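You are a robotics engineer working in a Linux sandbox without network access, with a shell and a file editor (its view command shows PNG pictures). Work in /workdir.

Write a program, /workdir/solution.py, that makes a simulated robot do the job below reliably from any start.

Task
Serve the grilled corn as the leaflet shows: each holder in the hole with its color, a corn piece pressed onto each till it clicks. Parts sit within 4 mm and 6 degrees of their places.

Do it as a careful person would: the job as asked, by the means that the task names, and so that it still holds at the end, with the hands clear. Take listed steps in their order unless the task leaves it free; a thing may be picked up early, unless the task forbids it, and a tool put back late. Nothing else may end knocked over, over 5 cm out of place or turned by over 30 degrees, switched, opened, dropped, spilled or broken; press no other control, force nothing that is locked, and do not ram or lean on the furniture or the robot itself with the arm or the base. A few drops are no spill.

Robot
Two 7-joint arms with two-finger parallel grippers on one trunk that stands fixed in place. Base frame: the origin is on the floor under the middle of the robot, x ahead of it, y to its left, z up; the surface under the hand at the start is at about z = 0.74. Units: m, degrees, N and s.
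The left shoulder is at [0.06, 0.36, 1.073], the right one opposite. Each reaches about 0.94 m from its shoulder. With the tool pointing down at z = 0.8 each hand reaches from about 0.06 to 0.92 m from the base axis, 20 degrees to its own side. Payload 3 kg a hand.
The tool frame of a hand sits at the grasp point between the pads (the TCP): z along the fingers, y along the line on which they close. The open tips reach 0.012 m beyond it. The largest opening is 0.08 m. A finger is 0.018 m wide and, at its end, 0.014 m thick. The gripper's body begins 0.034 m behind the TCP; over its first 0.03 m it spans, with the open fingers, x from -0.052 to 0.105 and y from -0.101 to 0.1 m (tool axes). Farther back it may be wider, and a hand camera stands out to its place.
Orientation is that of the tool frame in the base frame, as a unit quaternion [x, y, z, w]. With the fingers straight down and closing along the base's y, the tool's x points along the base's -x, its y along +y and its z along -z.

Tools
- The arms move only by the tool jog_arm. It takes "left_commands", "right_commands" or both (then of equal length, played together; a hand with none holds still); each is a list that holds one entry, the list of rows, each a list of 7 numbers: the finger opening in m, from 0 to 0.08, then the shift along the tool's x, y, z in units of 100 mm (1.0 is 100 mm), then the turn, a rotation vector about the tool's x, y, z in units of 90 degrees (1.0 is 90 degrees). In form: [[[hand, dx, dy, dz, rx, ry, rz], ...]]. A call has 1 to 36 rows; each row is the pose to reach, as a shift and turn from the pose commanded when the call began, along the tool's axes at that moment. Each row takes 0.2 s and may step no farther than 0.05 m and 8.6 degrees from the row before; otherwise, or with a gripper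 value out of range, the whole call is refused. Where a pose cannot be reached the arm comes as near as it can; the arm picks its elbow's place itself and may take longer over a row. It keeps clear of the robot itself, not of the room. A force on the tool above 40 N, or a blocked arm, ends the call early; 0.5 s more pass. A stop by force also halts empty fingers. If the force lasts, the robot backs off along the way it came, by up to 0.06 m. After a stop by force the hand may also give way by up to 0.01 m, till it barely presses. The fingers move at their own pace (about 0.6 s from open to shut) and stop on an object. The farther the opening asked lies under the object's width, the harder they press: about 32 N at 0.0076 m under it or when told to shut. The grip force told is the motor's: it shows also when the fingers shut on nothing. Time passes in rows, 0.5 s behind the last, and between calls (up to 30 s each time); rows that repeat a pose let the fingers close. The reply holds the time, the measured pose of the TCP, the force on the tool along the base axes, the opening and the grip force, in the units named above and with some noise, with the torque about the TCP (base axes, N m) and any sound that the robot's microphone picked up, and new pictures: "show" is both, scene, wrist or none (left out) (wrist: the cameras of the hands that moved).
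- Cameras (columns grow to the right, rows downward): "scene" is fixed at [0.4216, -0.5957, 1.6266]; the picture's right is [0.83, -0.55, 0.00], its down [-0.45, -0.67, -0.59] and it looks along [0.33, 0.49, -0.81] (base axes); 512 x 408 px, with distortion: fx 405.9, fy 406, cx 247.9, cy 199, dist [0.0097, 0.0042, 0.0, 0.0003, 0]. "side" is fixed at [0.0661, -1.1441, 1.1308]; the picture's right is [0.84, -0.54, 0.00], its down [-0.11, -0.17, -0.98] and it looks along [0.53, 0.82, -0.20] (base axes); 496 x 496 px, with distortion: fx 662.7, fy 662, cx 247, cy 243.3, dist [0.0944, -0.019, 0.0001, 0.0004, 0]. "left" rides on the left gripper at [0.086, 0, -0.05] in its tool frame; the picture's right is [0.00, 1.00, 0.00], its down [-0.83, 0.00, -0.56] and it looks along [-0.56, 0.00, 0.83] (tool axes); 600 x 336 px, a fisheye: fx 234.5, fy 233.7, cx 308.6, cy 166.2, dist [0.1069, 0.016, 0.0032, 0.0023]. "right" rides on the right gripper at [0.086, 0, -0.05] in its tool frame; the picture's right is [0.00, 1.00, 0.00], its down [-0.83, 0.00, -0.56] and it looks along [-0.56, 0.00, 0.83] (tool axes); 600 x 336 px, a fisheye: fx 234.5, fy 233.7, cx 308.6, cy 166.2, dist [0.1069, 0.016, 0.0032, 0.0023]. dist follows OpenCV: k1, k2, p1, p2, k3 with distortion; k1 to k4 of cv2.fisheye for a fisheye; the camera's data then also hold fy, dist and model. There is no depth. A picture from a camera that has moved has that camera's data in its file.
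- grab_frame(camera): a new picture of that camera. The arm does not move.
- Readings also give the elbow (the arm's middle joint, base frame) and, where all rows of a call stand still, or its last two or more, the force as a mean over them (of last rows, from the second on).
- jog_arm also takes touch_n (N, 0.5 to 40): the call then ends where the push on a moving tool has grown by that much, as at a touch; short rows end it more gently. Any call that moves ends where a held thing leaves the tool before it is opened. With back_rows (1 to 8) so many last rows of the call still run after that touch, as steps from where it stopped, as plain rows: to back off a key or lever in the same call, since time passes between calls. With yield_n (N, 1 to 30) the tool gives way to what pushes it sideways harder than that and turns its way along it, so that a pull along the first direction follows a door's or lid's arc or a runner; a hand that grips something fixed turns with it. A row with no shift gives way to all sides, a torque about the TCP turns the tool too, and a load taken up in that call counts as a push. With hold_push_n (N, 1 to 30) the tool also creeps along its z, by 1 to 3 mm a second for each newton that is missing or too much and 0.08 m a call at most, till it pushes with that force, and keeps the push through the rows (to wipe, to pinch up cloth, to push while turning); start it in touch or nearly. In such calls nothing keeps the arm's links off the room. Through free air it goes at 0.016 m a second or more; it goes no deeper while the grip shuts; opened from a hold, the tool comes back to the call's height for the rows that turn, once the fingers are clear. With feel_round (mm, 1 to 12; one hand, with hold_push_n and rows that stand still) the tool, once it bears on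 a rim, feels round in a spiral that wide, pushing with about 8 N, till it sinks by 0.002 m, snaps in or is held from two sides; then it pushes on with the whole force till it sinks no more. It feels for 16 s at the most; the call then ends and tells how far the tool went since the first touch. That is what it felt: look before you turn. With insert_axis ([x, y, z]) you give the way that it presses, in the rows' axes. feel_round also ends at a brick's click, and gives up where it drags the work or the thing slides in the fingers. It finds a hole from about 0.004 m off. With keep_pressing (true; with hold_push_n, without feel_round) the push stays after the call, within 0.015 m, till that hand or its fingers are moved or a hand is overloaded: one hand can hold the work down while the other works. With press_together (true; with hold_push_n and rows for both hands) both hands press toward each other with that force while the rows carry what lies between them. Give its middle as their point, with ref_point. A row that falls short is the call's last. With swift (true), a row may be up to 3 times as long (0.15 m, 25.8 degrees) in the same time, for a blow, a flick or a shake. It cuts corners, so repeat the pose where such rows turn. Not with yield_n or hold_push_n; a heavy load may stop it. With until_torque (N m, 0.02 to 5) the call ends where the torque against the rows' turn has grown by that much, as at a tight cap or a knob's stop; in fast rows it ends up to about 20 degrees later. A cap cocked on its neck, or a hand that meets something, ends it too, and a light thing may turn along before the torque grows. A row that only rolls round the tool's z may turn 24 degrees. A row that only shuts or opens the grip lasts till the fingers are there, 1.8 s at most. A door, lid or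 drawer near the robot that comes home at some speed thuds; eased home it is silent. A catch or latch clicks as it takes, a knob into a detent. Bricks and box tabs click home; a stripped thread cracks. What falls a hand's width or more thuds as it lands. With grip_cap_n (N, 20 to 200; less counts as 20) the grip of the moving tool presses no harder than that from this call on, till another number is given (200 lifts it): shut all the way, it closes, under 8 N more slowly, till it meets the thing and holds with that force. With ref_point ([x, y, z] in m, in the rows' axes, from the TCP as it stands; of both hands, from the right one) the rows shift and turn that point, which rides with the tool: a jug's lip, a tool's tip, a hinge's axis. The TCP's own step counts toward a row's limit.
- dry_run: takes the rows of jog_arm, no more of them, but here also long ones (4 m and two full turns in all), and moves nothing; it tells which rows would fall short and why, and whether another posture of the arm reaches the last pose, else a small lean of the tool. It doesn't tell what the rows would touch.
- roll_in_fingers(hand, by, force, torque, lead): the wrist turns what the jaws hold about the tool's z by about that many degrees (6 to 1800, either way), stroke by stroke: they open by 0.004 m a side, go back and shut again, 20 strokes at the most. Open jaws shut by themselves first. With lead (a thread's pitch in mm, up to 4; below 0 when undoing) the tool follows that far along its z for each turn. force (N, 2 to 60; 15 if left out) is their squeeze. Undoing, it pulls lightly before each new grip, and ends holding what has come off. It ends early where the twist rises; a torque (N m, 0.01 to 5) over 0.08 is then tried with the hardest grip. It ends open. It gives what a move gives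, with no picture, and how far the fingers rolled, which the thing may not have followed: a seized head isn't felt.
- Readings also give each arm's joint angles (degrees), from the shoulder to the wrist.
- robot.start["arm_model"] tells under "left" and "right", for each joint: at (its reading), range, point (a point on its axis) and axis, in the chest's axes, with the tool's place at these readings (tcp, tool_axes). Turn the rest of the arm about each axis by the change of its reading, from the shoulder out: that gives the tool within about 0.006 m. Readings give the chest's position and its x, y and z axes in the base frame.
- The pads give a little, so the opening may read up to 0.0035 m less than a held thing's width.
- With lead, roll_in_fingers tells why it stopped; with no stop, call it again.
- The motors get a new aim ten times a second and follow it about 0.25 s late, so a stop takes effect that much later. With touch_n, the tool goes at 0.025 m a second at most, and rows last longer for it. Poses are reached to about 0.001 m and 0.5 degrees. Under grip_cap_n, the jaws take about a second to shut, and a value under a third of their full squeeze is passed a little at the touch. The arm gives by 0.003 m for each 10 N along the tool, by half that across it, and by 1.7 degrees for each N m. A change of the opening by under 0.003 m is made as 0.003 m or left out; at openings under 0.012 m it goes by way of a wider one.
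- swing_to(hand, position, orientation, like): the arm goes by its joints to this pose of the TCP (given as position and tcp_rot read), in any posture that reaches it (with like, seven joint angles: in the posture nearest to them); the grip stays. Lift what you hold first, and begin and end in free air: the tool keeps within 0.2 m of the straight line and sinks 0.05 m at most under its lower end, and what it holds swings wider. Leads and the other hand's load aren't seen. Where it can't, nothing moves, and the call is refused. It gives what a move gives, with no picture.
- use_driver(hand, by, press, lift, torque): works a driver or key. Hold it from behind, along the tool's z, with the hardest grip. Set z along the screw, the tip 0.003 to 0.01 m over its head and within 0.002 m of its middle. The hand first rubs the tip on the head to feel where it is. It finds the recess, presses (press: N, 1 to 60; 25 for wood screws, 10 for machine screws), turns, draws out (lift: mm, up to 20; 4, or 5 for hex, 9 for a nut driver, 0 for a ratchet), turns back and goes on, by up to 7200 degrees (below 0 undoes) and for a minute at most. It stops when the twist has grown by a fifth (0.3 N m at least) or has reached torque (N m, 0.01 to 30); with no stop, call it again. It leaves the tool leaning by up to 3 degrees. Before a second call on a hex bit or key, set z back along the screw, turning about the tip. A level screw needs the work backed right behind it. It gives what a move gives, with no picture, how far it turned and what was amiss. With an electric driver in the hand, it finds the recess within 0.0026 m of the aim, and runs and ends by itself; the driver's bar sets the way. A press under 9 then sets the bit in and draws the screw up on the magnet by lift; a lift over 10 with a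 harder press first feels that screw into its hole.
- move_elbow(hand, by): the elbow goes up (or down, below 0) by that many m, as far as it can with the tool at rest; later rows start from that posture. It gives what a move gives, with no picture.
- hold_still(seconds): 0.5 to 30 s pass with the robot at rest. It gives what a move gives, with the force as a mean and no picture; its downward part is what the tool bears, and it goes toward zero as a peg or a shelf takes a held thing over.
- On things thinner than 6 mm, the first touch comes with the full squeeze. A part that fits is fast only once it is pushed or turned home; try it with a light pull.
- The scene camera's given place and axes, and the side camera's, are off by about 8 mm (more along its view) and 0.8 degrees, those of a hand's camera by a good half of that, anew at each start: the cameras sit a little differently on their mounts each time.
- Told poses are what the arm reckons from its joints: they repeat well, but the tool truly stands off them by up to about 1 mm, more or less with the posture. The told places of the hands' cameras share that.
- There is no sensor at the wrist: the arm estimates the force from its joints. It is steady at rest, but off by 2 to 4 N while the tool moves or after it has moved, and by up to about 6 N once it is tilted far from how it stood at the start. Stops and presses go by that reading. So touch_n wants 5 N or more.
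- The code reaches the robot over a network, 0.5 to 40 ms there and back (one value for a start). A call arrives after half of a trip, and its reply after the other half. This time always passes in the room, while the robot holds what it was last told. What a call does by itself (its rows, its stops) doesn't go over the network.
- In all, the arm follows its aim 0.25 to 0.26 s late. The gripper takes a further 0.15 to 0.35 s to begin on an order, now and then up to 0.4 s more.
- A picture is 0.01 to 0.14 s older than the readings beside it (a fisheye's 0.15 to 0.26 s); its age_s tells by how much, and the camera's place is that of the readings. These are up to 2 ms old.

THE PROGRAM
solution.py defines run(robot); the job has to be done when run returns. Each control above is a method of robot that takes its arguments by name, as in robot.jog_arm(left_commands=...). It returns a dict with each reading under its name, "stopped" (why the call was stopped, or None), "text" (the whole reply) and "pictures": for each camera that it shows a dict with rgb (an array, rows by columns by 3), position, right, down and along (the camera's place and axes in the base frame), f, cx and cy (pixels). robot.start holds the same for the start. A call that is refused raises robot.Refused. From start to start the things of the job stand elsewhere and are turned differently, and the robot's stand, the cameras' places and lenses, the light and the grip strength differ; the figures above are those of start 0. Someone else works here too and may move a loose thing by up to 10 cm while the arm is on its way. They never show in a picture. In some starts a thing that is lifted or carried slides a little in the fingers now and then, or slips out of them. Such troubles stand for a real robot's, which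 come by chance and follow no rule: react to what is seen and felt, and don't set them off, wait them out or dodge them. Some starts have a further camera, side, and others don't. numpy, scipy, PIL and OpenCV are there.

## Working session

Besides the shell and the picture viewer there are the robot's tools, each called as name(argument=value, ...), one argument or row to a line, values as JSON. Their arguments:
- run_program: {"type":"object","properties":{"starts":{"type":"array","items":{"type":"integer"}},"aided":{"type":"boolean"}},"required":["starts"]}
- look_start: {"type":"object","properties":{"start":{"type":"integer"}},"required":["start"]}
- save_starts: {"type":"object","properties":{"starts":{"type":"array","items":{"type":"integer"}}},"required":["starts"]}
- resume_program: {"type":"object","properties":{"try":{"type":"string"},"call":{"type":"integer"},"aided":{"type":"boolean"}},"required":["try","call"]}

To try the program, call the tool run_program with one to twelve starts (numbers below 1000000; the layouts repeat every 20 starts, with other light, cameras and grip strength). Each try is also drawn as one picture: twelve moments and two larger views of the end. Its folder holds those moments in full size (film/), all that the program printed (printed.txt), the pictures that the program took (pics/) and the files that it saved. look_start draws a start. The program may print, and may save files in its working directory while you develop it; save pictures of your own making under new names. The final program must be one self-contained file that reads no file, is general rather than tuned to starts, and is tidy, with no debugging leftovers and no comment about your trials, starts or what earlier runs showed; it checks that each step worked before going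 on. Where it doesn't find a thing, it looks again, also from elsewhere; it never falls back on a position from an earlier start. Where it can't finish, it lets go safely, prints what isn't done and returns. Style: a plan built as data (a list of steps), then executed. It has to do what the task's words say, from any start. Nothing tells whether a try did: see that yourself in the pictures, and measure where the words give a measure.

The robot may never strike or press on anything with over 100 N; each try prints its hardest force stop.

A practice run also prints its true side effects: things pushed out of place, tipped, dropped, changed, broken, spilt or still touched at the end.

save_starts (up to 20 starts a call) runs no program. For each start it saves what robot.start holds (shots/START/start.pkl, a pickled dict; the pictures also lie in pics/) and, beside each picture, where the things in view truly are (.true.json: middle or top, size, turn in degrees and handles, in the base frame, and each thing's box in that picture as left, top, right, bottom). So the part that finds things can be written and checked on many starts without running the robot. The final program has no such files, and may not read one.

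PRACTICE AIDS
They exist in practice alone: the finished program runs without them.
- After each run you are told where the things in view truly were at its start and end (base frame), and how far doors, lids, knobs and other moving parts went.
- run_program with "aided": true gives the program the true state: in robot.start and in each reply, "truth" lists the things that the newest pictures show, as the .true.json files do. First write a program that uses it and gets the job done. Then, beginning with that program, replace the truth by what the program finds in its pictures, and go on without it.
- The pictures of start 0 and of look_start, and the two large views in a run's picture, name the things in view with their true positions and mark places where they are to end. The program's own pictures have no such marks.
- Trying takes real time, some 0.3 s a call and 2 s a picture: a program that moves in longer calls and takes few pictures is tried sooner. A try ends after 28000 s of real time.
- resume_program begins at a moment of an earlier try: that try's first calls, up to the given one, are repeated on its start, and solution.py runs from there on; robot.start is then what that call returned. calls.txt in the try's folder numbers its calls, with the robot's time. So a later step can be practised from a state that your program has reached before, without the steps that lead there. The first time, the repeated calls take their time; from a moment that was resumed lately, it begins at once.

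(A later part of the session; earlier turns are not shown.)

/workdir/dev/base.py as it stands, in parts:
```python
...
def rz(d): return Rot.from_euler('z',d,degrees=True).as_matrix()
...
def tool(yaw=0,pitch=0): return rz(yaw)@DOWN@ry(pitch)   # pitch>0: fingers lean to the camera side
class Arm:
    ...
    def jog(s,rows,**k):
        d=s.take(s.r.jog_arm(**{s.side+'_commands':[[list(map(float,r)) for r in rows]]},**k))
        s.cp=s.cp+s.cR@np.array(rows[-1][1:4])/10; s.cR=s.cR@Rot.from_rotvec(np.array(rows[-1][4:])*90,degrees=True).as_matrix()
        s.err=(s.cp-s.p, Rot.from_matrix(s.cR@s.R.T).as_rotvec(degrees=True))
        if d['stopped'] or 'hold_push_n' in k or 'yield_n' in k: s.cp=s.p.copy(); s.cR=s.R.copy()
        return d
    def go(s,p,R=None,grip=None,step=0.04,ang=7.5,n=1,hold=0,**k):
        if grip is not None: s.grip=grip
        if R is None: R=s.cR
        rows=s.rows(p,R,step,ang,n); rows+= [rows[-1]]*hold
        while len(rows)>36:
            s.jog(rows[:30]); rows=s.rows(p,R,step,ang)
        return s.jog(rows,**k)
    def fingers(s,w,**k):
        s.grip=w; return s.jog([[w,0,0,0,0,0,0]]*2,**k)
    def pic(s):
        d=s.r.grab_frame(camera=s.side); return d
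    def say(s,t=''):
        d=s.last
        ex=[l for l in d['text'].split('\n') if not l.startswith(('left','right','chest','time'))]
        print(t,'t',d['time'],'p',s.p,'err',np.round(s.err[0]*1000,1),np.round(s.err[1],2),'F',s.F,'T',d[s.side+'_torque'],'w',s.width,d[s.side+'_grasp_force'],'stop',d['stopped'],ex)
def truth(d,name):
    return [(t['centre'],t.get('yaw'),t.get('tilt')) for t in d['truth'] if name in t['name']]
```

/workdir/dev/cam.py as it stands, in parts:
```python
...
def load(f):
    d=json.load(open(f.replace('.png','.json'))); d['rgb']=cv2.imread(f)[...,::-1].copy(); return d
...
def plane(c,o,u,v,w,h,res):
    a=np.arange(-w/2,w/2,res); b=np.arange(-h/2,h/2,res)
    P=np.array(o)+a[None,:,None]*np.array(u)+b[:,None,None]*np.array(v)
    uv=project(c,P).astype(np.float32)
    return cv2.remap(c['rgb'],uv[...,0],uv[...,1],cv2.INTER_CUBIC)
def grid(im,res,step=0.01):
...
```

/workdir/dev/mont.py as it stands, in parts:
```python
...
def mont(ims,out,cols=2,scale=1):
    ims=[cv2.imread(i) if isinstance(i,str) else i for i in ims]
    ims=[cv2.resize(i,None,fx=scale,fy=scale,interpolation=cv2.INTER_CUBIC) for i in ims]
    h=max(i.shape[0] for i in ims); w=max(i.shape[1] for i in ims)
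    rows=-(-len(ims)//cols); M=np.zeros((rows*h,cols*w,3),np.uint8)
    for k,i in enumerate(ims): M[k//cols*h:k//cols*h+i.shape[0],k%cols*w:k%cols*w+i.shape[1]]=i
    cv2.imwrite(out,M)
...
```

View /workdir/view/b.png

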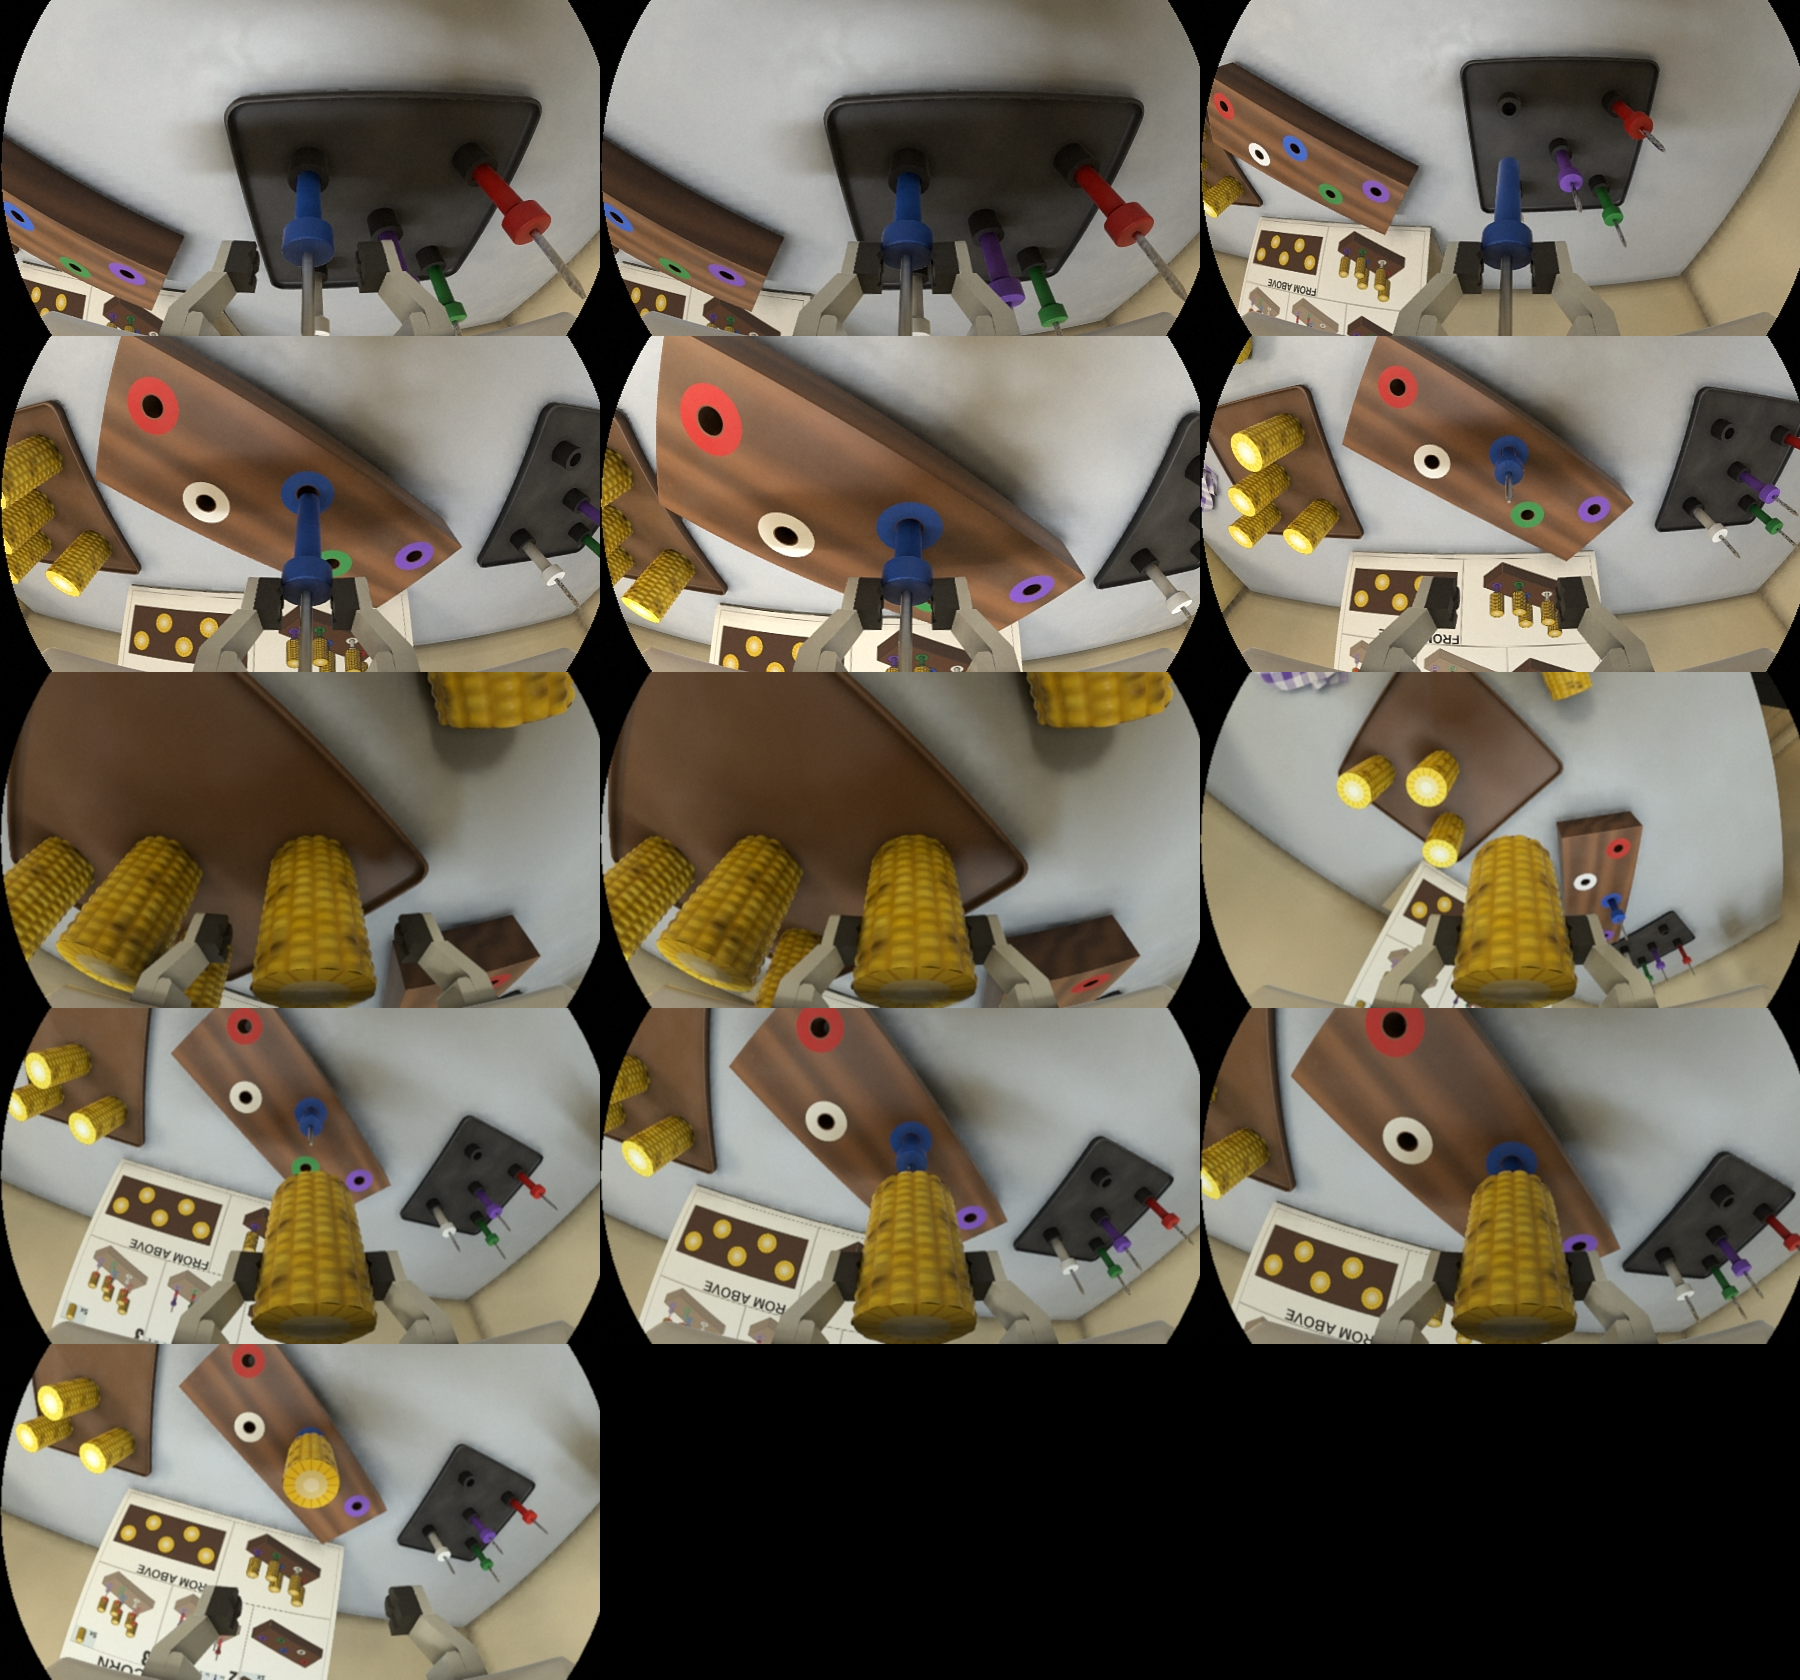

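View /workdir/view/a.png

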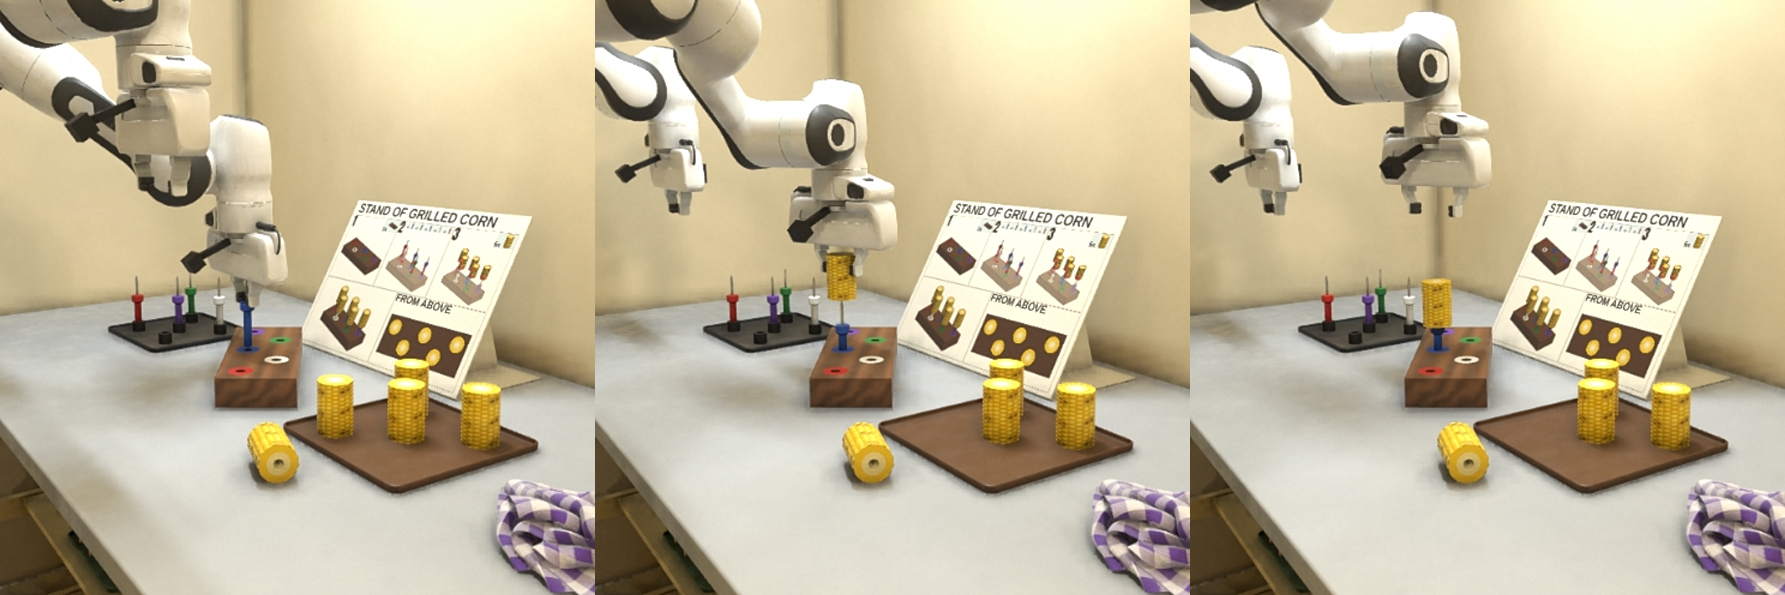

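```bash
cd /workdir; cat > dev/m2.py <<'E'
import sys; sys.path.insert(0,'dev')
from cam import *; from mont import mont
import pickle
from scipy.spatial.transform import Rotation as Rot
np.set_printoptions(suppress=True,precision=4,linewidth=200)
o=[]
for s in range(20):
    d=pickle.load(open(f'shots/{s}/start.pkl','rb'))
    for h in ('left','right'):
        c=d['pictures'][h]; R=Rot.from_quat(d[h+'_tcp_rot']).as_matrix(); p=np.array(d[h+'_position'])
        if h=='right' or s<3: print(s,h,R.T@(c['position']-p),R.T@c['along'],c['f'],c['cx'],c['cy'],c['dist'],c['rgb'].shape, d['arm_model'][h]['point'][0])
    if s in (0,2,4,10,14,15,17,1):
        c=d['pictures']['side']
        o.append(grid(plane(c,p+[0,0,.1],[1,0,0],[0,0,-1],.3,.3,.0007),.0007,.02)[...,::-1])
mont(o,'view/a.png',4)
E
python3 dev/m2.py
```

```text
0 left [ 0.0855  0.0002 -0.0511] [-0.5636 -0.001   0.8259] 234.5 308.6 166.2 [0.1069 0.016  0.0032 0.0023] (336, 600, 3) [0.06, 0.36, 0.0]
0 right [ 0.0859  0.0003 -0.0511] [-0.5639 -0.0001  0.8258] 234.5 308.6 166.2 [0.1069 0.016  0.0032 0.0023] (336, 600, 3) [0.06, -0.36, 0.0]
1 left [ 0.086  -0.0008 -0.0511] [-0.5635  0.0001  0.8261] 234.5 308.6 166.2 [0.1069 0.016  0.0032 0.0023] (336, 600, 3) [0.06, 0.36, 0.0]
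1 right [ 0.0863 -0.0003 -0.0512] [-0.5636  0.0003  0.8261] 234.5 308.6 166.2 [0.1069 0.016  0.0032 0.0023] (336, 600, 3) [0.06, -0.36, 0.0]
2 left [ 0.0864 -0.0006 -0.0509] [-0.5602  0.0004  0.8283] 234.5 308.6 166.2 [0.1069 0.016  0.0032 0.0023] (336, 600, 3) [0.06, 0.36, 0.0]
2 right [ 0.0863 -0.0002 -0.051 ] [-0.5607  0.0003  0.828 ] 234.5 308.6 166.2 [0.1069 0.016  0.0032 0.0023] (336, 600, 3) [0.06, -0.36, 0.0]
3 right [ 0.0864 -0.0002 -0.0514] [-0.5613  0.0003  0.8276] 234.5 308.6 166.2 [0.1069 0.016  0.0032 0.0023] (336, 600, 3) [0.06, -0.36, 0.0]
4 right [ 0.0865 -0.0003 -0.051 ] [-0.5626  0.0015  0.8268] 234.5 308.6 166.2 [0.1069 0.016  0.0032 0.0023] (336, 600, 3) [0.06, -0.36, 0.0]
5 right [ 0.0864 -0.0002 -0.0508] [-0.5612  0.0002  0.8277] 234.5 308.6 166.2 [0.1069 0.016  0.0032 0.0023] (336, 600, 3) [0.06, -0.36, 0.0]
6 right [ 0.0863 -0.0002 -0.051 ] [-0.5628 -0.0004  0.8265] 234.5 308.6 166.2 [0.1069 0.016  0.0032 0.0023] (336, 600, 3) [0.06, -0.36, 0.0]
7 right [ 0.0865  0.0002 -0.0513] [-0.563   0.0013  0.8265] 234.5 308.6 166.2 [0.1069 0.016  0.0032 0.0023] (336, 600, 3) [0.06, -0.36, 0.0]
8 right [ 0.0862  0.0004 -0.051 ] [-0.5613  0.0007  0.8276] 234.5 308.6 166.2 [0.1069 0.016  0.0032 0.0023] (336, 600, 3) [0.06, -0.36, 0.0]
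9 right [ 0.0859  0.0002 -0.0511] [-0.5624  0.0003  0.8269] 234.5 308.6 166.2 [0.1069 0.016  0.0032 0.0023] (336, 600, 3) [0.06, -0.36, 0.0]
10 right [ 0.0864 -0.     -0.051 ] [-0.5629 -0.001   0.8266] 234.5 308.6 166.2 [0.1069 0.016  0.0032 0.0023] (336, 600, 3) [0.06, -0.36, 0.0]
11 right [ 0.0859  0.0004 -0.0511] [-0.562   0.0002  0.8272] 234.5 308.6 166.2 [0.1069 0.016  0.0032 0.0023] (336, 600, 3) [0.06, -0.36, 0.0]
12 right [ 0.0864 -0.     -0.051 ] [-0.563  -0.001   0.8264] 234.5 308.6 166.2 [0.1069 0.016  0.0032 0.0023] (336, 600, 3) [0.06, -0.36, 0.0]
13 right [ 0.0857 -0.0002 -0.0509] [-0.5628  0.001   0.8266] 234.5 308.6 166.2 [0.1069 0.016  0.0032 0.0023] (336, 600, 3) [0.06, -0.36, 0.0]
14 right [ 0.0865 -0.0002 -0.051 ] [-0.562   0.0001  0.8272] 234.5 308.6 166.2 [0.1069 0.016  0.0032 0.0023] (336, 600, 3) [0.06, -0.36, 0.0]
15 right [ 0.0858 -0.0003 -0.0509] [-0.5618  0.0011  0.8273] 234.5 308.6 166.2 [0.1069 0.016  0.0032 0.0023] (336, 600, 3) [0.06, -0.36, 0.0]
16 right [ 0.0868 -0.0003 -0.0509] [-0.5606  0.0006  0.8281] 234.5 308.6 166.2 [0.1069 0.016  0.0032 0.0023] (336, 600, 3) [0.06, -0.36, 0.0]
17 right [ 0.0864 -0.0001 -0.0515] [-0.5616  0.0017  0.8274] 234.5 308.6 166.2 [0.1069 0.016  0.0032 0.0023] (336, 600, 3) [0.06, -0.36, 0.0]
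18 right [ 0.0863  0.     -0.0509] [-0.5615 -0.0004  0.8276] 234.5 308.6 166.2 [0.1069 0.016  0.0032 0.0023] (336, 600, 3) [0.06, -0.36, 0.0]
19 right [ 0.0862 -0.0001 -0.051 ] [-0.562  -0.0017  0.8272] 234.5 308.6 166.2 [0.1069 0.016  0.0032 0.0023] (336, 600, 3) [0.06, -0.36, 0.0]
```

View /workdir/view/a.png

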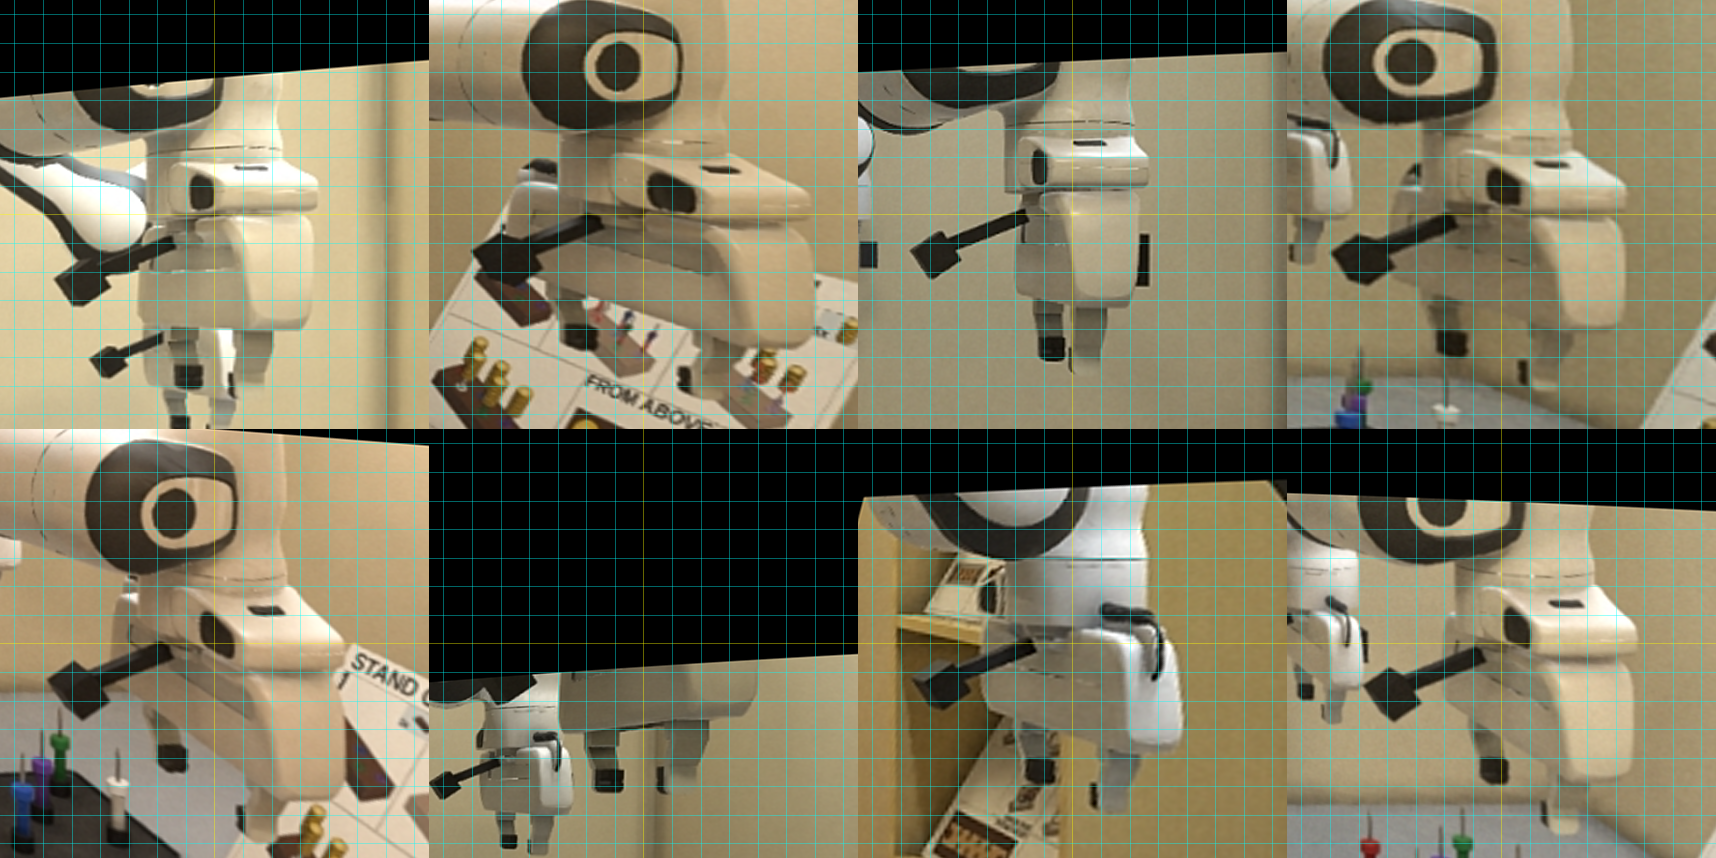

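```bash
cd /workdir; cat dev/base.py > solution.py; cat >> solution.py <<'E'
def run(robot):
    L=Arm(robot,'left'); Rr=Arm(robot,'right')
    c=robot.start['pictures']['side']['position']
    P=np.array([.36,-.72,1.03]); v=P-c; az=np.degrees(np.arctan2(v[1],v[0]))
    out=[]
    for yaw in (az-90,az):
        Rr.go(P,tool(yaw),hold=1); Rr.say(); d=robot.grab_frame(camera='side'); out.append((Rr.p,Rr.R,d['pictures']['side']))
    pickle.dump(out,open('hand.pkl','wb'))
    Rr.go([.45,-.4,1.05],tool(0))
    st=np.array([.703,-.05,0]); hole=st+rz(55)@[0,.025,0]
    h=np.array([.654,.236,0])
    L.go(h+[0,0,.9],tool(0),grip=0.045)
    L.go(h+[0,0,.825],step=0.02); L.say('down')
    L.fingers(0.0); L.say('shut')
    L.go(h+[0,0,.95]); L.go(hole+[0,0,.95])
    for off in ([2,0,0],[0,2,0],[3,0,0],[0,-3,0],[-4,0,0],[0,4,0],[0,0,0]):
        o=np.array(off)/1000
        L.go(hole+o+[0,0,.876])
        d=L.go(hole+o+[0,0,.832],step=.005,touch_n=7); L.say('off %s'%off); print(truth(d,'blue'),truth(d,'stand'))
    L.fingers(0.045); L.say('open')
    L.go(hole+[0,0,.95]); L.say('up'); print(truth(L.pic(),'blue'))
    L.go([.55,.35,1.0]); L.say()
    c=np.array([.652,-.324,0])
    Rr.go(c+[0,0,.9],tool(0)); Rr.say('above')
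    Rr.go(c+[0,0,.796],step=0.02)
    Rr.fingers(0)
    Rr.go(c+[0,0,1.0])
    Rr.go(hole+[0,0,1.0],tool(0))
    for off in ([2,0,0],[0,2,0],[3,0,0],[0,-3,0],[-4,0,0],[0,4,0],[5,0,0],[0,-5,0],[-6,0,0],[0,7,0]):
        o=np.array(off)/1000
        Rr.go(hole+o+[0,0,.926])
        d=Rr.go(hole+o+[0,0,.878],step=.005,touch_n=7); Rr.say('off %s'%off); d=Rr.pic(); print(truth(d,'blue'),truth(d,'stand'),truth(d,'piece')[3:4])
    d=Rr.go(hole+[0,.004,.926]); Rr.say()
    d=Rr.jog([[0,0,0,0,0,0,0]]*3,hold_push_n=22,feel_round=4); Rr.say('feel'); print(d['text'][-300:])
    d=Rr.pic(); print(truth(d,'blue'),truth(d,'stand'),truth(d,'piece')[3:4])
    Rr.fingers(0.07); Rr.say('open')
    Rr.go(hole+[0,0,1.02]); Rr.say('up')
E
```

```text
(no output)
```

run_program(
  starts=[0],
  aided=true,
)

```text
start 0: the program ran to its end; ended at 108 s after 68 calls; force stops 0; side effects: none; picture: runs/005_start0/film.png
truly, at the start (base frame, m): corn stand middle [0.703, -0.05, 0.763], turned 55.0 degrees; red corn holder middle [0.649, 0.356, 0.801], turned -88.0 degrees; white corn holder middle [0.774, 0.241, 0.801], turned -88.0 degrees; blue corn holder middle [0.654, 0.236, 0.801], turned -88.0 degrees; green corn holder middle [0.768, 0.361, 0.801], turned -88.0 degrees; purple corn holder middle [0.711, 0.298, 0.801], turned -88.0 degrees; grilled corn piece middle [0.784, -0.324, 0.78], turned 90.0 degrees; grilled corn piece middle [0.784, -0.456, 0.78], turned 90.0 degrees; grilled corn piece middle [0.718, -0.39, 0.78], turned 90.0 degrees; grilled corn piece middle [0.652, -0.324, 0.78], turned 90.0 degrees; grilled corn piece middle [0.523, -0.376, 0.764], turned 70.0 degrees; black prep tray middle [0.711, 0.298, 0.752], turned -88.0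 degrees
truly, at the end (base frame, m): corn stand middle [0.703, -0.05, 0.763], turned 55.0 degrees; red corn holder middle [0.649, 0.356, 0.801], turned -88.0 degrees; white corn holder middle [0.774, 0.241, 0.801], turned -88.0 degrees; blue corn holder middle [0.733, -0.053, 0.798], turned -101.0 degrees; green corn holder middle [0.768, 0.361, 0.801], turned -88.0 degrees; purple corn holder middle [0.711, 0.298, 0.801], turned -88.0 degrees; grilled corn piece middle [0.784, -0.324, 0.78], turned 90.0 degrees; grilled corn piece middle [0.784, -0.456, 0.78], turned 90.0 degrees; grilled corn piece middle [0.718, -0.39, 0.78], turned 90.0 degrees; grilled corn piece middle [0.58, 0.01, 0.776], turned 31.0 degrees; grilled corn piece middle [0.523, -0.376, 0.764], turned 70.0 degrees; black prep tray middle [0.711, 0.298, 0.752], turned -88.0 degrees; corn leaflet middle [0.967, -0.106, 0.873], turned -89.0 degrees; brown prep tray middle [0.718, -0.39, 0.745], turned -90.0 degrees
, 0.26] w 0.0475 32.1 stop None []
[([0.73, -0.045, 0.798], -101.0, 84)] [([0.703, -0.05, 0.763], 55.0, 0)] [([0.678, -0.036, 0.862], 90.0, 0)]
off [0, 4, 0] t 68.2 p [ 0.6822 -0.0319  0.879 ] err [ 0.3  0.2 -1. ] [0.   0.11 0.  ] F [-0.2  0.2 -0.3] T [0.16, -0.07, 0.21] w 0.0475 31.9 stop None []
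[([0.73, -0.045, 0.798], -101.0, 84)] [([0.703, -0.05, 0.763], 55.0, 0)] [([0.682, -0.032, 0.862], 90.0, 0)]
off [5, 0, 0] t 71.7 p [ 0.688  -0.0354  0.8791] err [-0.5 -0.3 -1.1] [0.   0.11 0.  ] F [0.2 0.1 0.6] T [0.0, 0.03, 0.25] w 0.0475 32.3 stop None []
[([0.73, -0.045, 0.798], -101.0, 84)] [([0.703, -0.05, 0.763], 55.0, 0)] [([0.688, -0.035, 0.862], 90.0, 0)]
off [0, -5, 0] t 75.2 p [ 0.6826 -0.0407  0.8791] err [-0.1  0.  -1.1] [0.   0.11 0.  ] F [0.5 0.1 0.1] T [0.05, -0.01, 0.07] w 0.0475 31.9 stop None []
[([0.73, -0.045, 0.798], -101.0, 84)] [([0.703, -0.05, 0.763], 55.0, 0)] [([0.682, -0.041, 0.862], 90.0, 0)]
off [-6, 0, 0] t 78.7 p [ 0.6767 -0.0358  0.8792] err [-0.2  0.1 -1.2] [0.   0.11 0.  ] F [0.2 0.4 0.1] T [0.04, -0.05, 0.24] w 0.0475 32.4 stop None []
[([0.73, -0.045, 0.798], -101.0, 84)] [([0.703, -0.05, 0.763], 55.0, 0)] [([0.676, -0.036, 0.862], 90.0, 0)]
off [0, 7, 0] t 82.1 p [ 0.6824 -0.0286  0.8786] err [ 0.1 -0.1 -0.6] [0.   0.11 0.  ] F [ 0.7 -0.5 -1.2] T [0.09, 0.1, 0.31] w 0.0475 31.5 stop None []
[([0.73, -0.045, 0.798], -101.0, 84)] [([0.703, -0.05, 0.763], 55.0, 0)] [([0.682, -0.029, 0.862], 90.0, 0)]
 t 83.0 p [ 0.6826 -0.032   0.926 ] err [-0.1  0.3  0. ] [0. 0. 0.] F [ 0.1 -0.2 -1.7] T [0.02, 0.11, 0.29] w 0.0475 31.7 stop None []
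feel t 104.4 p [ 0.6808 -0.0343  0.8539] err [ 1.7  2.6 72.1] [0.   0.92 0.  ] F [ 1.1 -0.2  8. ] T [-0.02, -0.32, 0.22] w 0.0475 31.9 stop None ['the right tool went since the first touch: [-0.0021, -0.0035, -0.0009]']
 47.4, 32.5]
right_elbow: [0.309, -0.2529, 1.2549]
right joints allow a turn about the tool's z of: [110.0, -260.0]
the right tool went since the first touch: [-0.0021, -0.0035, -0.0009]
chest position: [-0.0003, -0.0001, 1.0728]
chest axes: [[1.0, 0.0, 0.0002], [0.0, 1.0, 0.0], [-0.0002, 0.0, 1.0]]
[([0.732, -0.048, 0.798], -101.0, 84)] [([0.703, -0.05, 0.763], 55.0, 0)] [([0.681, -0.034, 0.837], 90.0, 3)]
open t 106.1 p [ 0.6807 -0.0341  0.854 ] err [ 0.1 -0.2 -0.1] [0. 0. 0.] F [0.  0.3 0.8] T [0.01, -0.06, 0.22] w 0.0698 0.1 stop None []
up t 107.7 p [ 0.6825 -0.0363  1.0153] err [0.  0.6 4.7] [ 0.23 -0.69  0.  ] F [ 0.5 -0.1  0.4] T [-0.01, 0.01, 0.15] w 0.0698 0.0 stop None []
```

```bash
cd /workdir; d=$(ls -d runs/* | tail -1); cut -c1-400 $d/printed.txt; ls $d; cat > dev/m3.py <<E
import sys; sys.path.insert(0,'dev')
from cam import *; from mont import mont
import pickle
a=pickle.load(open('$d/hand.pkl','rb')); o=[]
for k,(p,R,c) in enumerate(a):
    o.append(grid(plane(c,p-.1*R[:,2],R[:,k],R[:,2],.3,.3,.0004),.0004,.01)[...,::-1])
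mont(o,'view/a.png',2)
E
python3 dev/m3.py
```

```text
 t 3.4 p [ 0.3598 -0.7206  1.0301] err [ 0.2  0.6 -0.1] [-0.03 -0.11 -0.17] F [-1.1  0.8  0.6] T [-0.02, -0.14, 0.2] w 0.0799 0.3 stop None []
 t 6.5 p [ 0.3599 -0.7199  1.0303] err [ 0.1 -0.1 -0.3] [-0.1  -0.05 -0.  ] F [ 0.1  1.8 -0.5] T [-0.1, 0.03, -0.02] w 0.0799 0.0 stop None []
down t 11.5 p [0.6538 0.236  0.8255] err [ 0.2  0.  -0.5] [0.   0.11 0.  ] F [-0.8 -1.   2.6] T [0.01, 0.0, -0.04] w 0.045 0.1 stop None []
shut t 12.8 p [0.6538 0.236  0.8254] err [ 0.2  0.  -0.4] [0.   0.11 0.  ] F [-0.8 -1.   2.4] T [0.01, 0.0, -0.04] w 0.0216 32.3 stop None []
off [2, 0, 0] t 18.3 p [ 0.6855 -0.036   0.8684] err [ -1.    0.3 -36.4] [0.11 0.11 0.  ] F [-2.   0.7  0.9] T [-0.28, -0.32, -0.08] w 0.0216 31.9 stop stopped in row 4 (left hand): the force on the tool changed by as much as was asked; the commanded pose now lies on the row's line, as far along as the tool got ["stopped in row 4 (left hand): the force on the tool changed by as much as was asked; 
[([0.685, -0.036, 0.844], -88.0, 1)] [([0.703, -0.05, 0.763], 55.0, 0)]
off [0, 2, 0] t 20.3 p [ 0.6825 -0.0332  0.8681] err [  0.   -0.5 -36.1] [-0.11 -0.   -0.  ] F [-0.2 -0.8 -0.7] T [-0.08, -0.01, 0.19] w 0.0216 31.7 stop stopped in row 4 (left hand): the force on the tool changed by as much as was asked; the commanded pose now lies on the row's line, as far along as the tool got ["stopped in row 4 (left hand): the force on the tool changed by as much as was asked
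[([0.682, -0.033, 0.844], -87.0, 2)] [([0.703, -0.05, 0.763], 55.0, 0)]
off [3, 0, 0] t 23.6 p [ 0.6841 -0.0361  0.8364] err [ 1.4  0.4 -4.4] [0. 0. 0.] F [-0.9  0.8  1.3] T [-0.17, 0.04, 0.14] w 0.0216 32.2 stop stopped in row 9 (left hand): the force on the tool changed by as much as was asked; the commanded pose now lies on the row's line, as far along as the tool got ["stopped in row 9 (left hand): the force on the tool changed by as much as was asked; the command
[([0.684, -0.036, 0.812], -87.0, 2)] [([0.703, -0.05, 0.763], 55.0, 0)]
off [0, -3, 0] t 25.5 p [ 0.6831 -0.0385  0.8684] err [ -0.6  -0.2 -36.4] [0.11 0.   0.  ] F [-2.3  1.4 -1.1] T [-0.29, -0.25, 0.08] w 0.0216 31.9 stop stopped in row 4 (left hand): the force on the tool changed by as much as was asked; the commanded pose now lies on the row's line, as far along as the tool got ["stopped in row 4 (left hand): the force on the tool changed by as much as was asked; 
[([0.683, -0.039, 0.844], -87.0, 2)] [([0.703, -0.05, 0.763], 55.0, 0)]
off [-4, 0, 0] t 27.4 p [ 0.6784 -0.0359  0.8682] err [  0.1   0.2 -36.2] [0. 0. 0.] F [-2.3 -0.7  1.1] T [-0.21, -0.38, -0.02] w 0.0216 31.5 stop stopped in row 3 (left hand): the force on the tool changed by as much as was asked; the commanded pose now lies on the row's line, as far along as the tool got ["stopped in row 3 (left hand): the force on the tool changed by as much as was asked; the c
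[([0.678, -0.036, 0.844], -87.0, 3)] [([0.703, -0.05, 0.763], 55.0, 0)]
off [0, 4, 0] t 29.3 p [ 0.6824 -0.0316  0.8682] err [  0.1  -0.1 -36.2] [0. 0. 0.] F [-0.8  0.1 -0.3] T [0.01, -0.17, 0.12] w 0.0216 31.9 stop stopped in row 3 (left hand): the force on the tool changed by as much as was asked; the commanded pose now lies on the row's line, as far along as the tool got ["stopped in row 3 (left hand): the force on the tool changed by as much as was asked; the comm
[([0.681, -0.032, 0.844], -87.0, 4)] [([0.703, -0.05, 0.763], 55.0, 0)]
off [0, 0, 0] t 31.4 p [ 0.6833 -0.0358  0.868 ] err [ -0.8   0.1 -36. ] [0. 0. 0.] F [-1.2 -0.1  1.6] T [-0.05, 0.01, -0.01] w 0.0216 32.3 stop stopped in row 4 (left hand): the force on the tool changed by as much as was asked; the commanded pose now lies on the row's line, as far along as the tool got ["stopped in row 4 (left hand): the force on the tool changed by as much as was asked; the com
[([0.682, -0.036, 0.844], -87.0, 5)] [([0.703, -0.05, 0.763], 55.0, 0)]
open t 32.9 p [ 0.6826 -0.0353  0.868 ] err [ 0.7 -0.5  0. ] [0. 0. 0.] F [-1.6 -0.9  0.6] T [0.05, -0.14, 0.02] w 0.0446 0.1 stop None []
up t 34.0 p [ 0.6817 -0.0358  0.95  ] err [0.8 0.1 0. ] [0. 0. 0.] F [-0.7 -0.6  0.2] T [-0.2, -0.16, -0.13] w 0.0446 0.0 stop None []
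[([0.73, -0.045, 0.798], -101.0, 84)]
 t 36.8 p [0.5487 0.3497 1.0007] err [ 1.3  0.3 -0.7] [0.11 0.   0.11] F [-0.5  0.   0.7] T [-0.28, -0.19, -0.01] w 0.0446 0.0 stop None []
above t 39.4 p [ 0.6516 -0.3245  0.9013] err [ 0.4  0.5 -1.3] [0.   0.11 0.  ] F [-0.5  0.4  0.5] T [0.02, -0.09, 0.22] w 0.0799 0.0 stop None []
off [2, 0, 0] t 51.0 p [ 0.6843 -0.0353  0.8794] err [ 0.2 -0.4 -1.4] [0.   0.11 0.  ] F [-0.1 -0.2  0.1] T [-0.01, 0.04, 0.32] w 0.0475 31.9 stop None []
[([0.73, -0.045, 0.798], -101.0, 84)] [([0.703, -0.05, 0.763], 55.0, 0)] [([0.684, -0.035, 0.862], 90.0, 0)]
off [0, 2, 0] t 54.4 p [ 0.6823 -0.0335  0.8788] err [ 0.2 -0.2 -0.8] [0.   0.11 0.  ] F [ 0.6 -0.1 -0.9] T [0.03, 0.07, 0.22] w 0.0475 31.7 stop None []
[([0.73, -0.045, 0.798], -101.0, 84)] [([0.703, -0.05, 0.763], 55.0, 0)] [([0.682, -0.034, 0.862], 90.0, 0)]
off [3, 0, 0] t 57.9 p [ 0.6853 -0.0353  0.8788] err [ 0.2 -0.4 -0.8] [0.   0.11 0.  ] F [ 0.3  0.2 -1.1] T [0.04, 0.05, 0.07] w 0.0475 32.1 stop None []
[([0.73, -0.045, 0.798], -101.0, 84)] [([0.703, -0.05, 0.763], 55.0, 0)] [([0.685, -0.035, 0.862], 90.0, 0)]
off [0, -3, 0] t 61.3 p [ 0.6828 -0.0386  0.8788] err [-0.3 -0.1 -0.8] [0.   0.11 0.  ] F [0.6 0.  0.4] T [0.1, 0.12, 0.15] w 0.0475 31.8 stop None []
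[([0.73, -0.045, 0.798], -101.0, 84)] [([0.703, -0.05, 0.763], 55.0, 0)] [([0.682, -0.038, 0.862], 90.0, 0)]
off [-4, 0, 0] t 64.8 p [ 0.6785 -0.0358  0.8791] err [ 0.   0.1 -1.1] [0.   0.11 0.  ] F [ 0.4  0.3 -0.4] T [0.16, -0.02, 0.26] w 0.0475 32.1 stop None []
[([0.73, -0.045, 0.798], -101.0, 84)] [([0.703, -0.05, 0.763], 55.0, 0)] [([0.678, -0.036, 0.862], 90.0, 0)]
off [0, 4, 0] t 68.2 p [ 0.6822 -0.0319  0.879 ] err [ 0.3  0.2 -1. ] [0.   0.11 0.  ] F [-0.2  0.2 -0.3] T [0.16, -0.07, 0.21] w 0.0475 31.9 stop None []
[([0.73, -0.045, 0.798], -101.0, 84)] [([0.703, -0.05, 0.763], 55.0, 0)] [([0.682, -0.032, 0.862], 90.0, 0)]
off [5, 0, 0] t 71.7 p [ 0.688  -0.0354  0.8791] err [-0.5 -0.3 -1.1] [0.   0.11 0.  ] F [0.2 0.1 0.6] T [0.0, 0.03, 0.25] w 0.0475 32.3 stop None []
[([0.73, -0.045, 0.798], -101.0, 84)] [([0.703, -0.05, 0.763], 55.0, 0)] [([0.688, -0.035, 0.862], 90.0, 0)]
off [0, -5, 0] t 75.2 p [ 0.6826 -0.0407  0.8791] err [-0.1  0.  -1.1] [0.   0.11 0.  ] F [0.5 0.1 0.1] T [0.05, -0.01, 0.07] w 0.0475 31.9 stop None []
[([0.73, -0.045, 0.798], -101.0, 84)] [([0.703, -0.05, 0.763], 55.0, 0)] [([0.682, -0.041, 0.862], 90.0, 0)]
off [-6, 0, 0] t 78.7 p [ 0.6767 -0.0358  0.8792] err [-0.2  0.1 -1.2] [0.   0.11 0.  ] F [0.2 0.4 0.1] T [0.04, -0.05, 0.24] w 0.0475 32.4 stop None []
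[([0.73, -0.045, 0.798], -101.0, 84)] [([0.703, -0.05, 0.763], 55.0, 0)] [([0.676, -0.036, 0.862], 90.0, 0)]
off [0, 7, 0] t 82.1 p [ 0.6824 -0.0286  0.8786] err [ 0.1 -0.1 -0.6] [0.   0.11 0.  ] F [ 0.7 -0.5 -1.2] T [0.09, 0.1, 0.31] w 0.0475 31.5 stop None []
[([0.73, -0.045, 0.798], -101.0, 84)] [([0.703, -0.05, 0.763], 55.0, 0)] [([0.682, -0.029, 0.862], 90.0, 0)]
 t 83.0 p [ 0.6826 -0.032   0.926 ] err [-0.1  0.3  0. ] [0. 0. 0.] F [ 0.1 -0.2 -1.7] T [0.02, 0.11, 0.29] w 0.0475 31.7 stop None []
feel t 104.4 p [ 0.6808 -0.0343  0.8539] err [ 1.7  2.6 72.1] [0.   0.92 0.  ] F [ 1.1 -0.2  8. ] T [-0.02, -0.32, 0.22] w 0.0475 31.9 stop None ['the right tool went since the first touch: [-0.0021, -0.0035, -0.0009]']
 47.4, 32.5]
right_elbow: [0.309, -0.2529, 1.2549]
right joints allow a turn about the tool's z of: [110.0, -260.0]
the right tool went since the first touch: [-0.0021, -0.0035, -0.0009]
chest position: [-0.0003, -0.0001, 1.0728]
chest axes: [[1.0, 0.0, 0.0002], [0.0, 1.0, 0.0], [-0.0002, 0.0, 1.0]]
[([0.732, -0.048, 0.798], -101.0, 84)] [([0.703, -0.05, 0.763], 55.0, 0)] [([0.681, -0.034, 0.837], 90.0, 3)]
open t 106.1 p [ 0.6807 -0.0341  0.854 ] err [ 0.1 -0.2 -0.1] [0. 0. 0.] F [0.  0.3 0.8] T [0.01, -0.06, 0.22] w 0.0698 0.1 stop None []
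up t 107.7 p [ 0.6825 -0.0363  1.0153] err [0.  0.6 4.7] [ 0.23 -0.69  0.  ] F [ 0.5 -0.1  0.4] T [-0.01, 0.01, 0.15] w 0.0698 0.0 stop None []
calls.txt
film
film.png
hand.pkl
pics
printed.txt
solution.py
```

View /workdir/view/a.png

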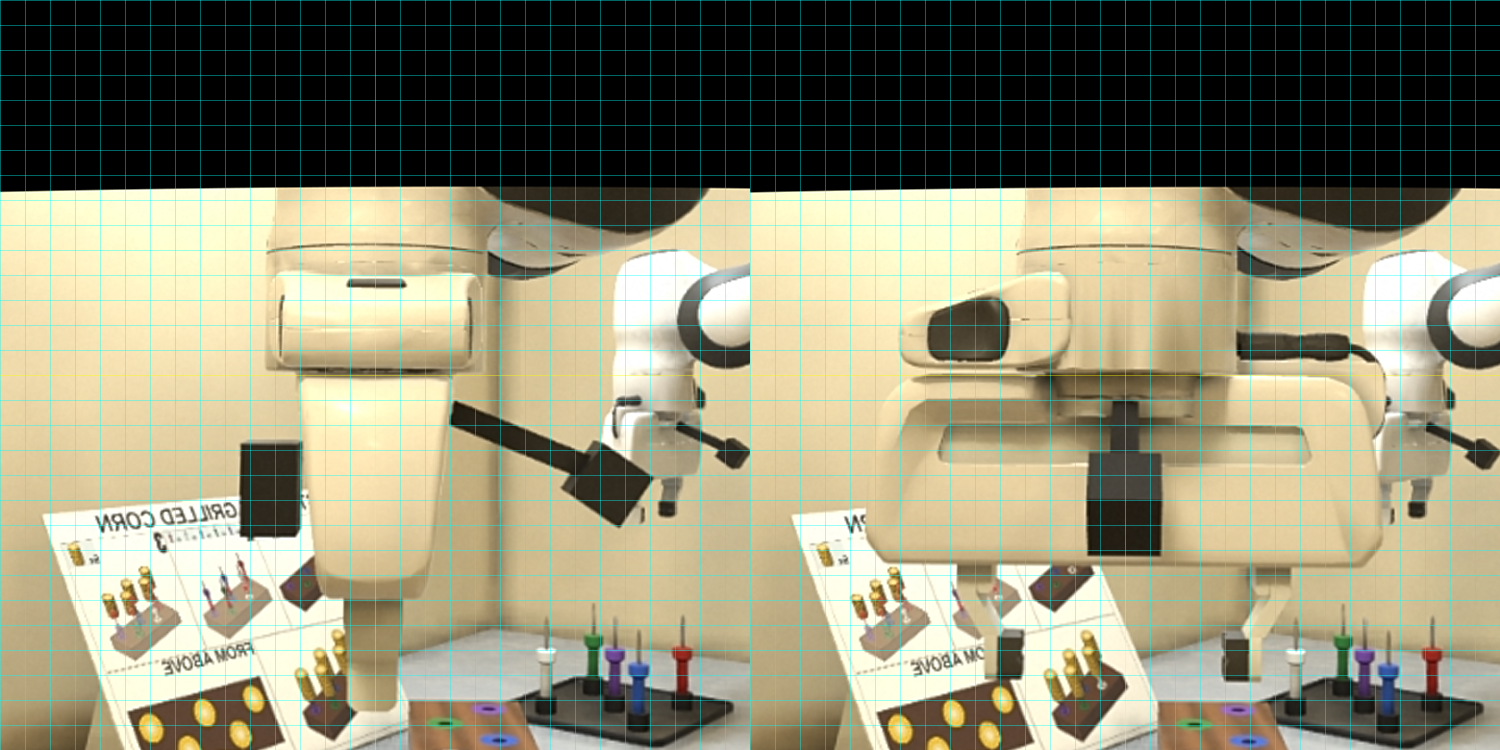

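```bash
cd /workdir; sed -i "s/'stop',d\['stopped'\],ex)/'stop',(d['stopped'] or '')[:60],[e for e in ex if not e.startswith('stopped')])/" dev/base.py; cat dev/base.py > solution.py; cat >> solution.py <<'E'
def run(robot):
    L=Arm(robot,'left'); Rr=Arm(robot,'right')
    Rr.go([.45,-.4,1.05],tool(0))
    st=np.array([.703,-.05,0]); hole=st+rz(55)@[0,.025,0]
    h=np.array([.654,.236,0])
    L.go(h+[0,0,.9],tool(0),grip=0.03)
    L.go(h+[0,0,.832],step=0.02); L.say('down')
    L.fingers(0.0); L.say('shut'); L.pic()
    L.go(h+[0,0,.95]); L.go(hole+[0,0,.95]); L.pic()
    for off in ([1,0,0],[0,1,0],[-1,0,0],[0,-1,0],[2,0,0],[0,2,0],[-2,0,0],[0,-2,0],[-4,0,0],[0,4,0],[0,0,0]):
        o=np.array(off)/1000
        L.go(hole+o+[0,0,.882])
        d=L.go(hole+o+[0,0,.838],step=.005,touch_n=7); L.say('off %s'%off); print('   ',truth(d,'blue'))
    if L.p[2]>.85:
        L.go(hole+[0,0,.877]); d=L.jog([[0,0,0,0,0,0,0]]*3,hold_push_n=8,feel_round=4); L.say('feel');print('   ',truth(d,'blue'))
    L.pic()
    L.fingers(0.03); L.say('open')
    L.go(hole+[0,0,.95]); L.say('up'); print(truth(L.pic(),'blue'))
    L.go([.55,.35,1.0]); L.say()
    c=np.array([.652,-.324,0])
    Rr.go(c+[0,0,.9],tool(0)); Rr.say('above')
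    Rr.go(c+[0,0,.796],step=0.02)
    Rr.fingers(0)
    Rr.go(c+[0,0,1.0])
    Rr.go(hole+[0,0,1.0],tool(0))
    for off in ([2,0,0],[0,2,0],[3,0,0],[0,-3,0],[-4,0,0],[0,4,0],[5,0,0],[0,-5,0],[-6,0,0],[0,7,0]):
        o=np.array(off)/1000
        Rr.go(hole+o+[0,0,.926])
        d=Rr.go(hole+o+[0,0,.878],step=.005,touch_n=7); Rr.say('off %s'%off); print('   ',truth(d,'blue'),truth(d,'piece')[3:4])
    d=Rr.go(hole+[0,.002,.926]); Rr.say()
    d=Rr.go(hole+[0,.002,.878],step=.005,touch_n=7); Rr.say()
    d=Rr.jog([[0,0,0,0,0,0,0]]*10,hold_push_n=22); Rr.say('push')
    d=Rr.pic(); print(truth(d,'blue'),truth(d,'stand'),truth(d,'piece')[3:4])
    Rr.fingers(0.07); Rr.say('open')
    Rr.go(hole+[0,0,1.02]); Rr.say('up')
E
```

```text
(no output)
```

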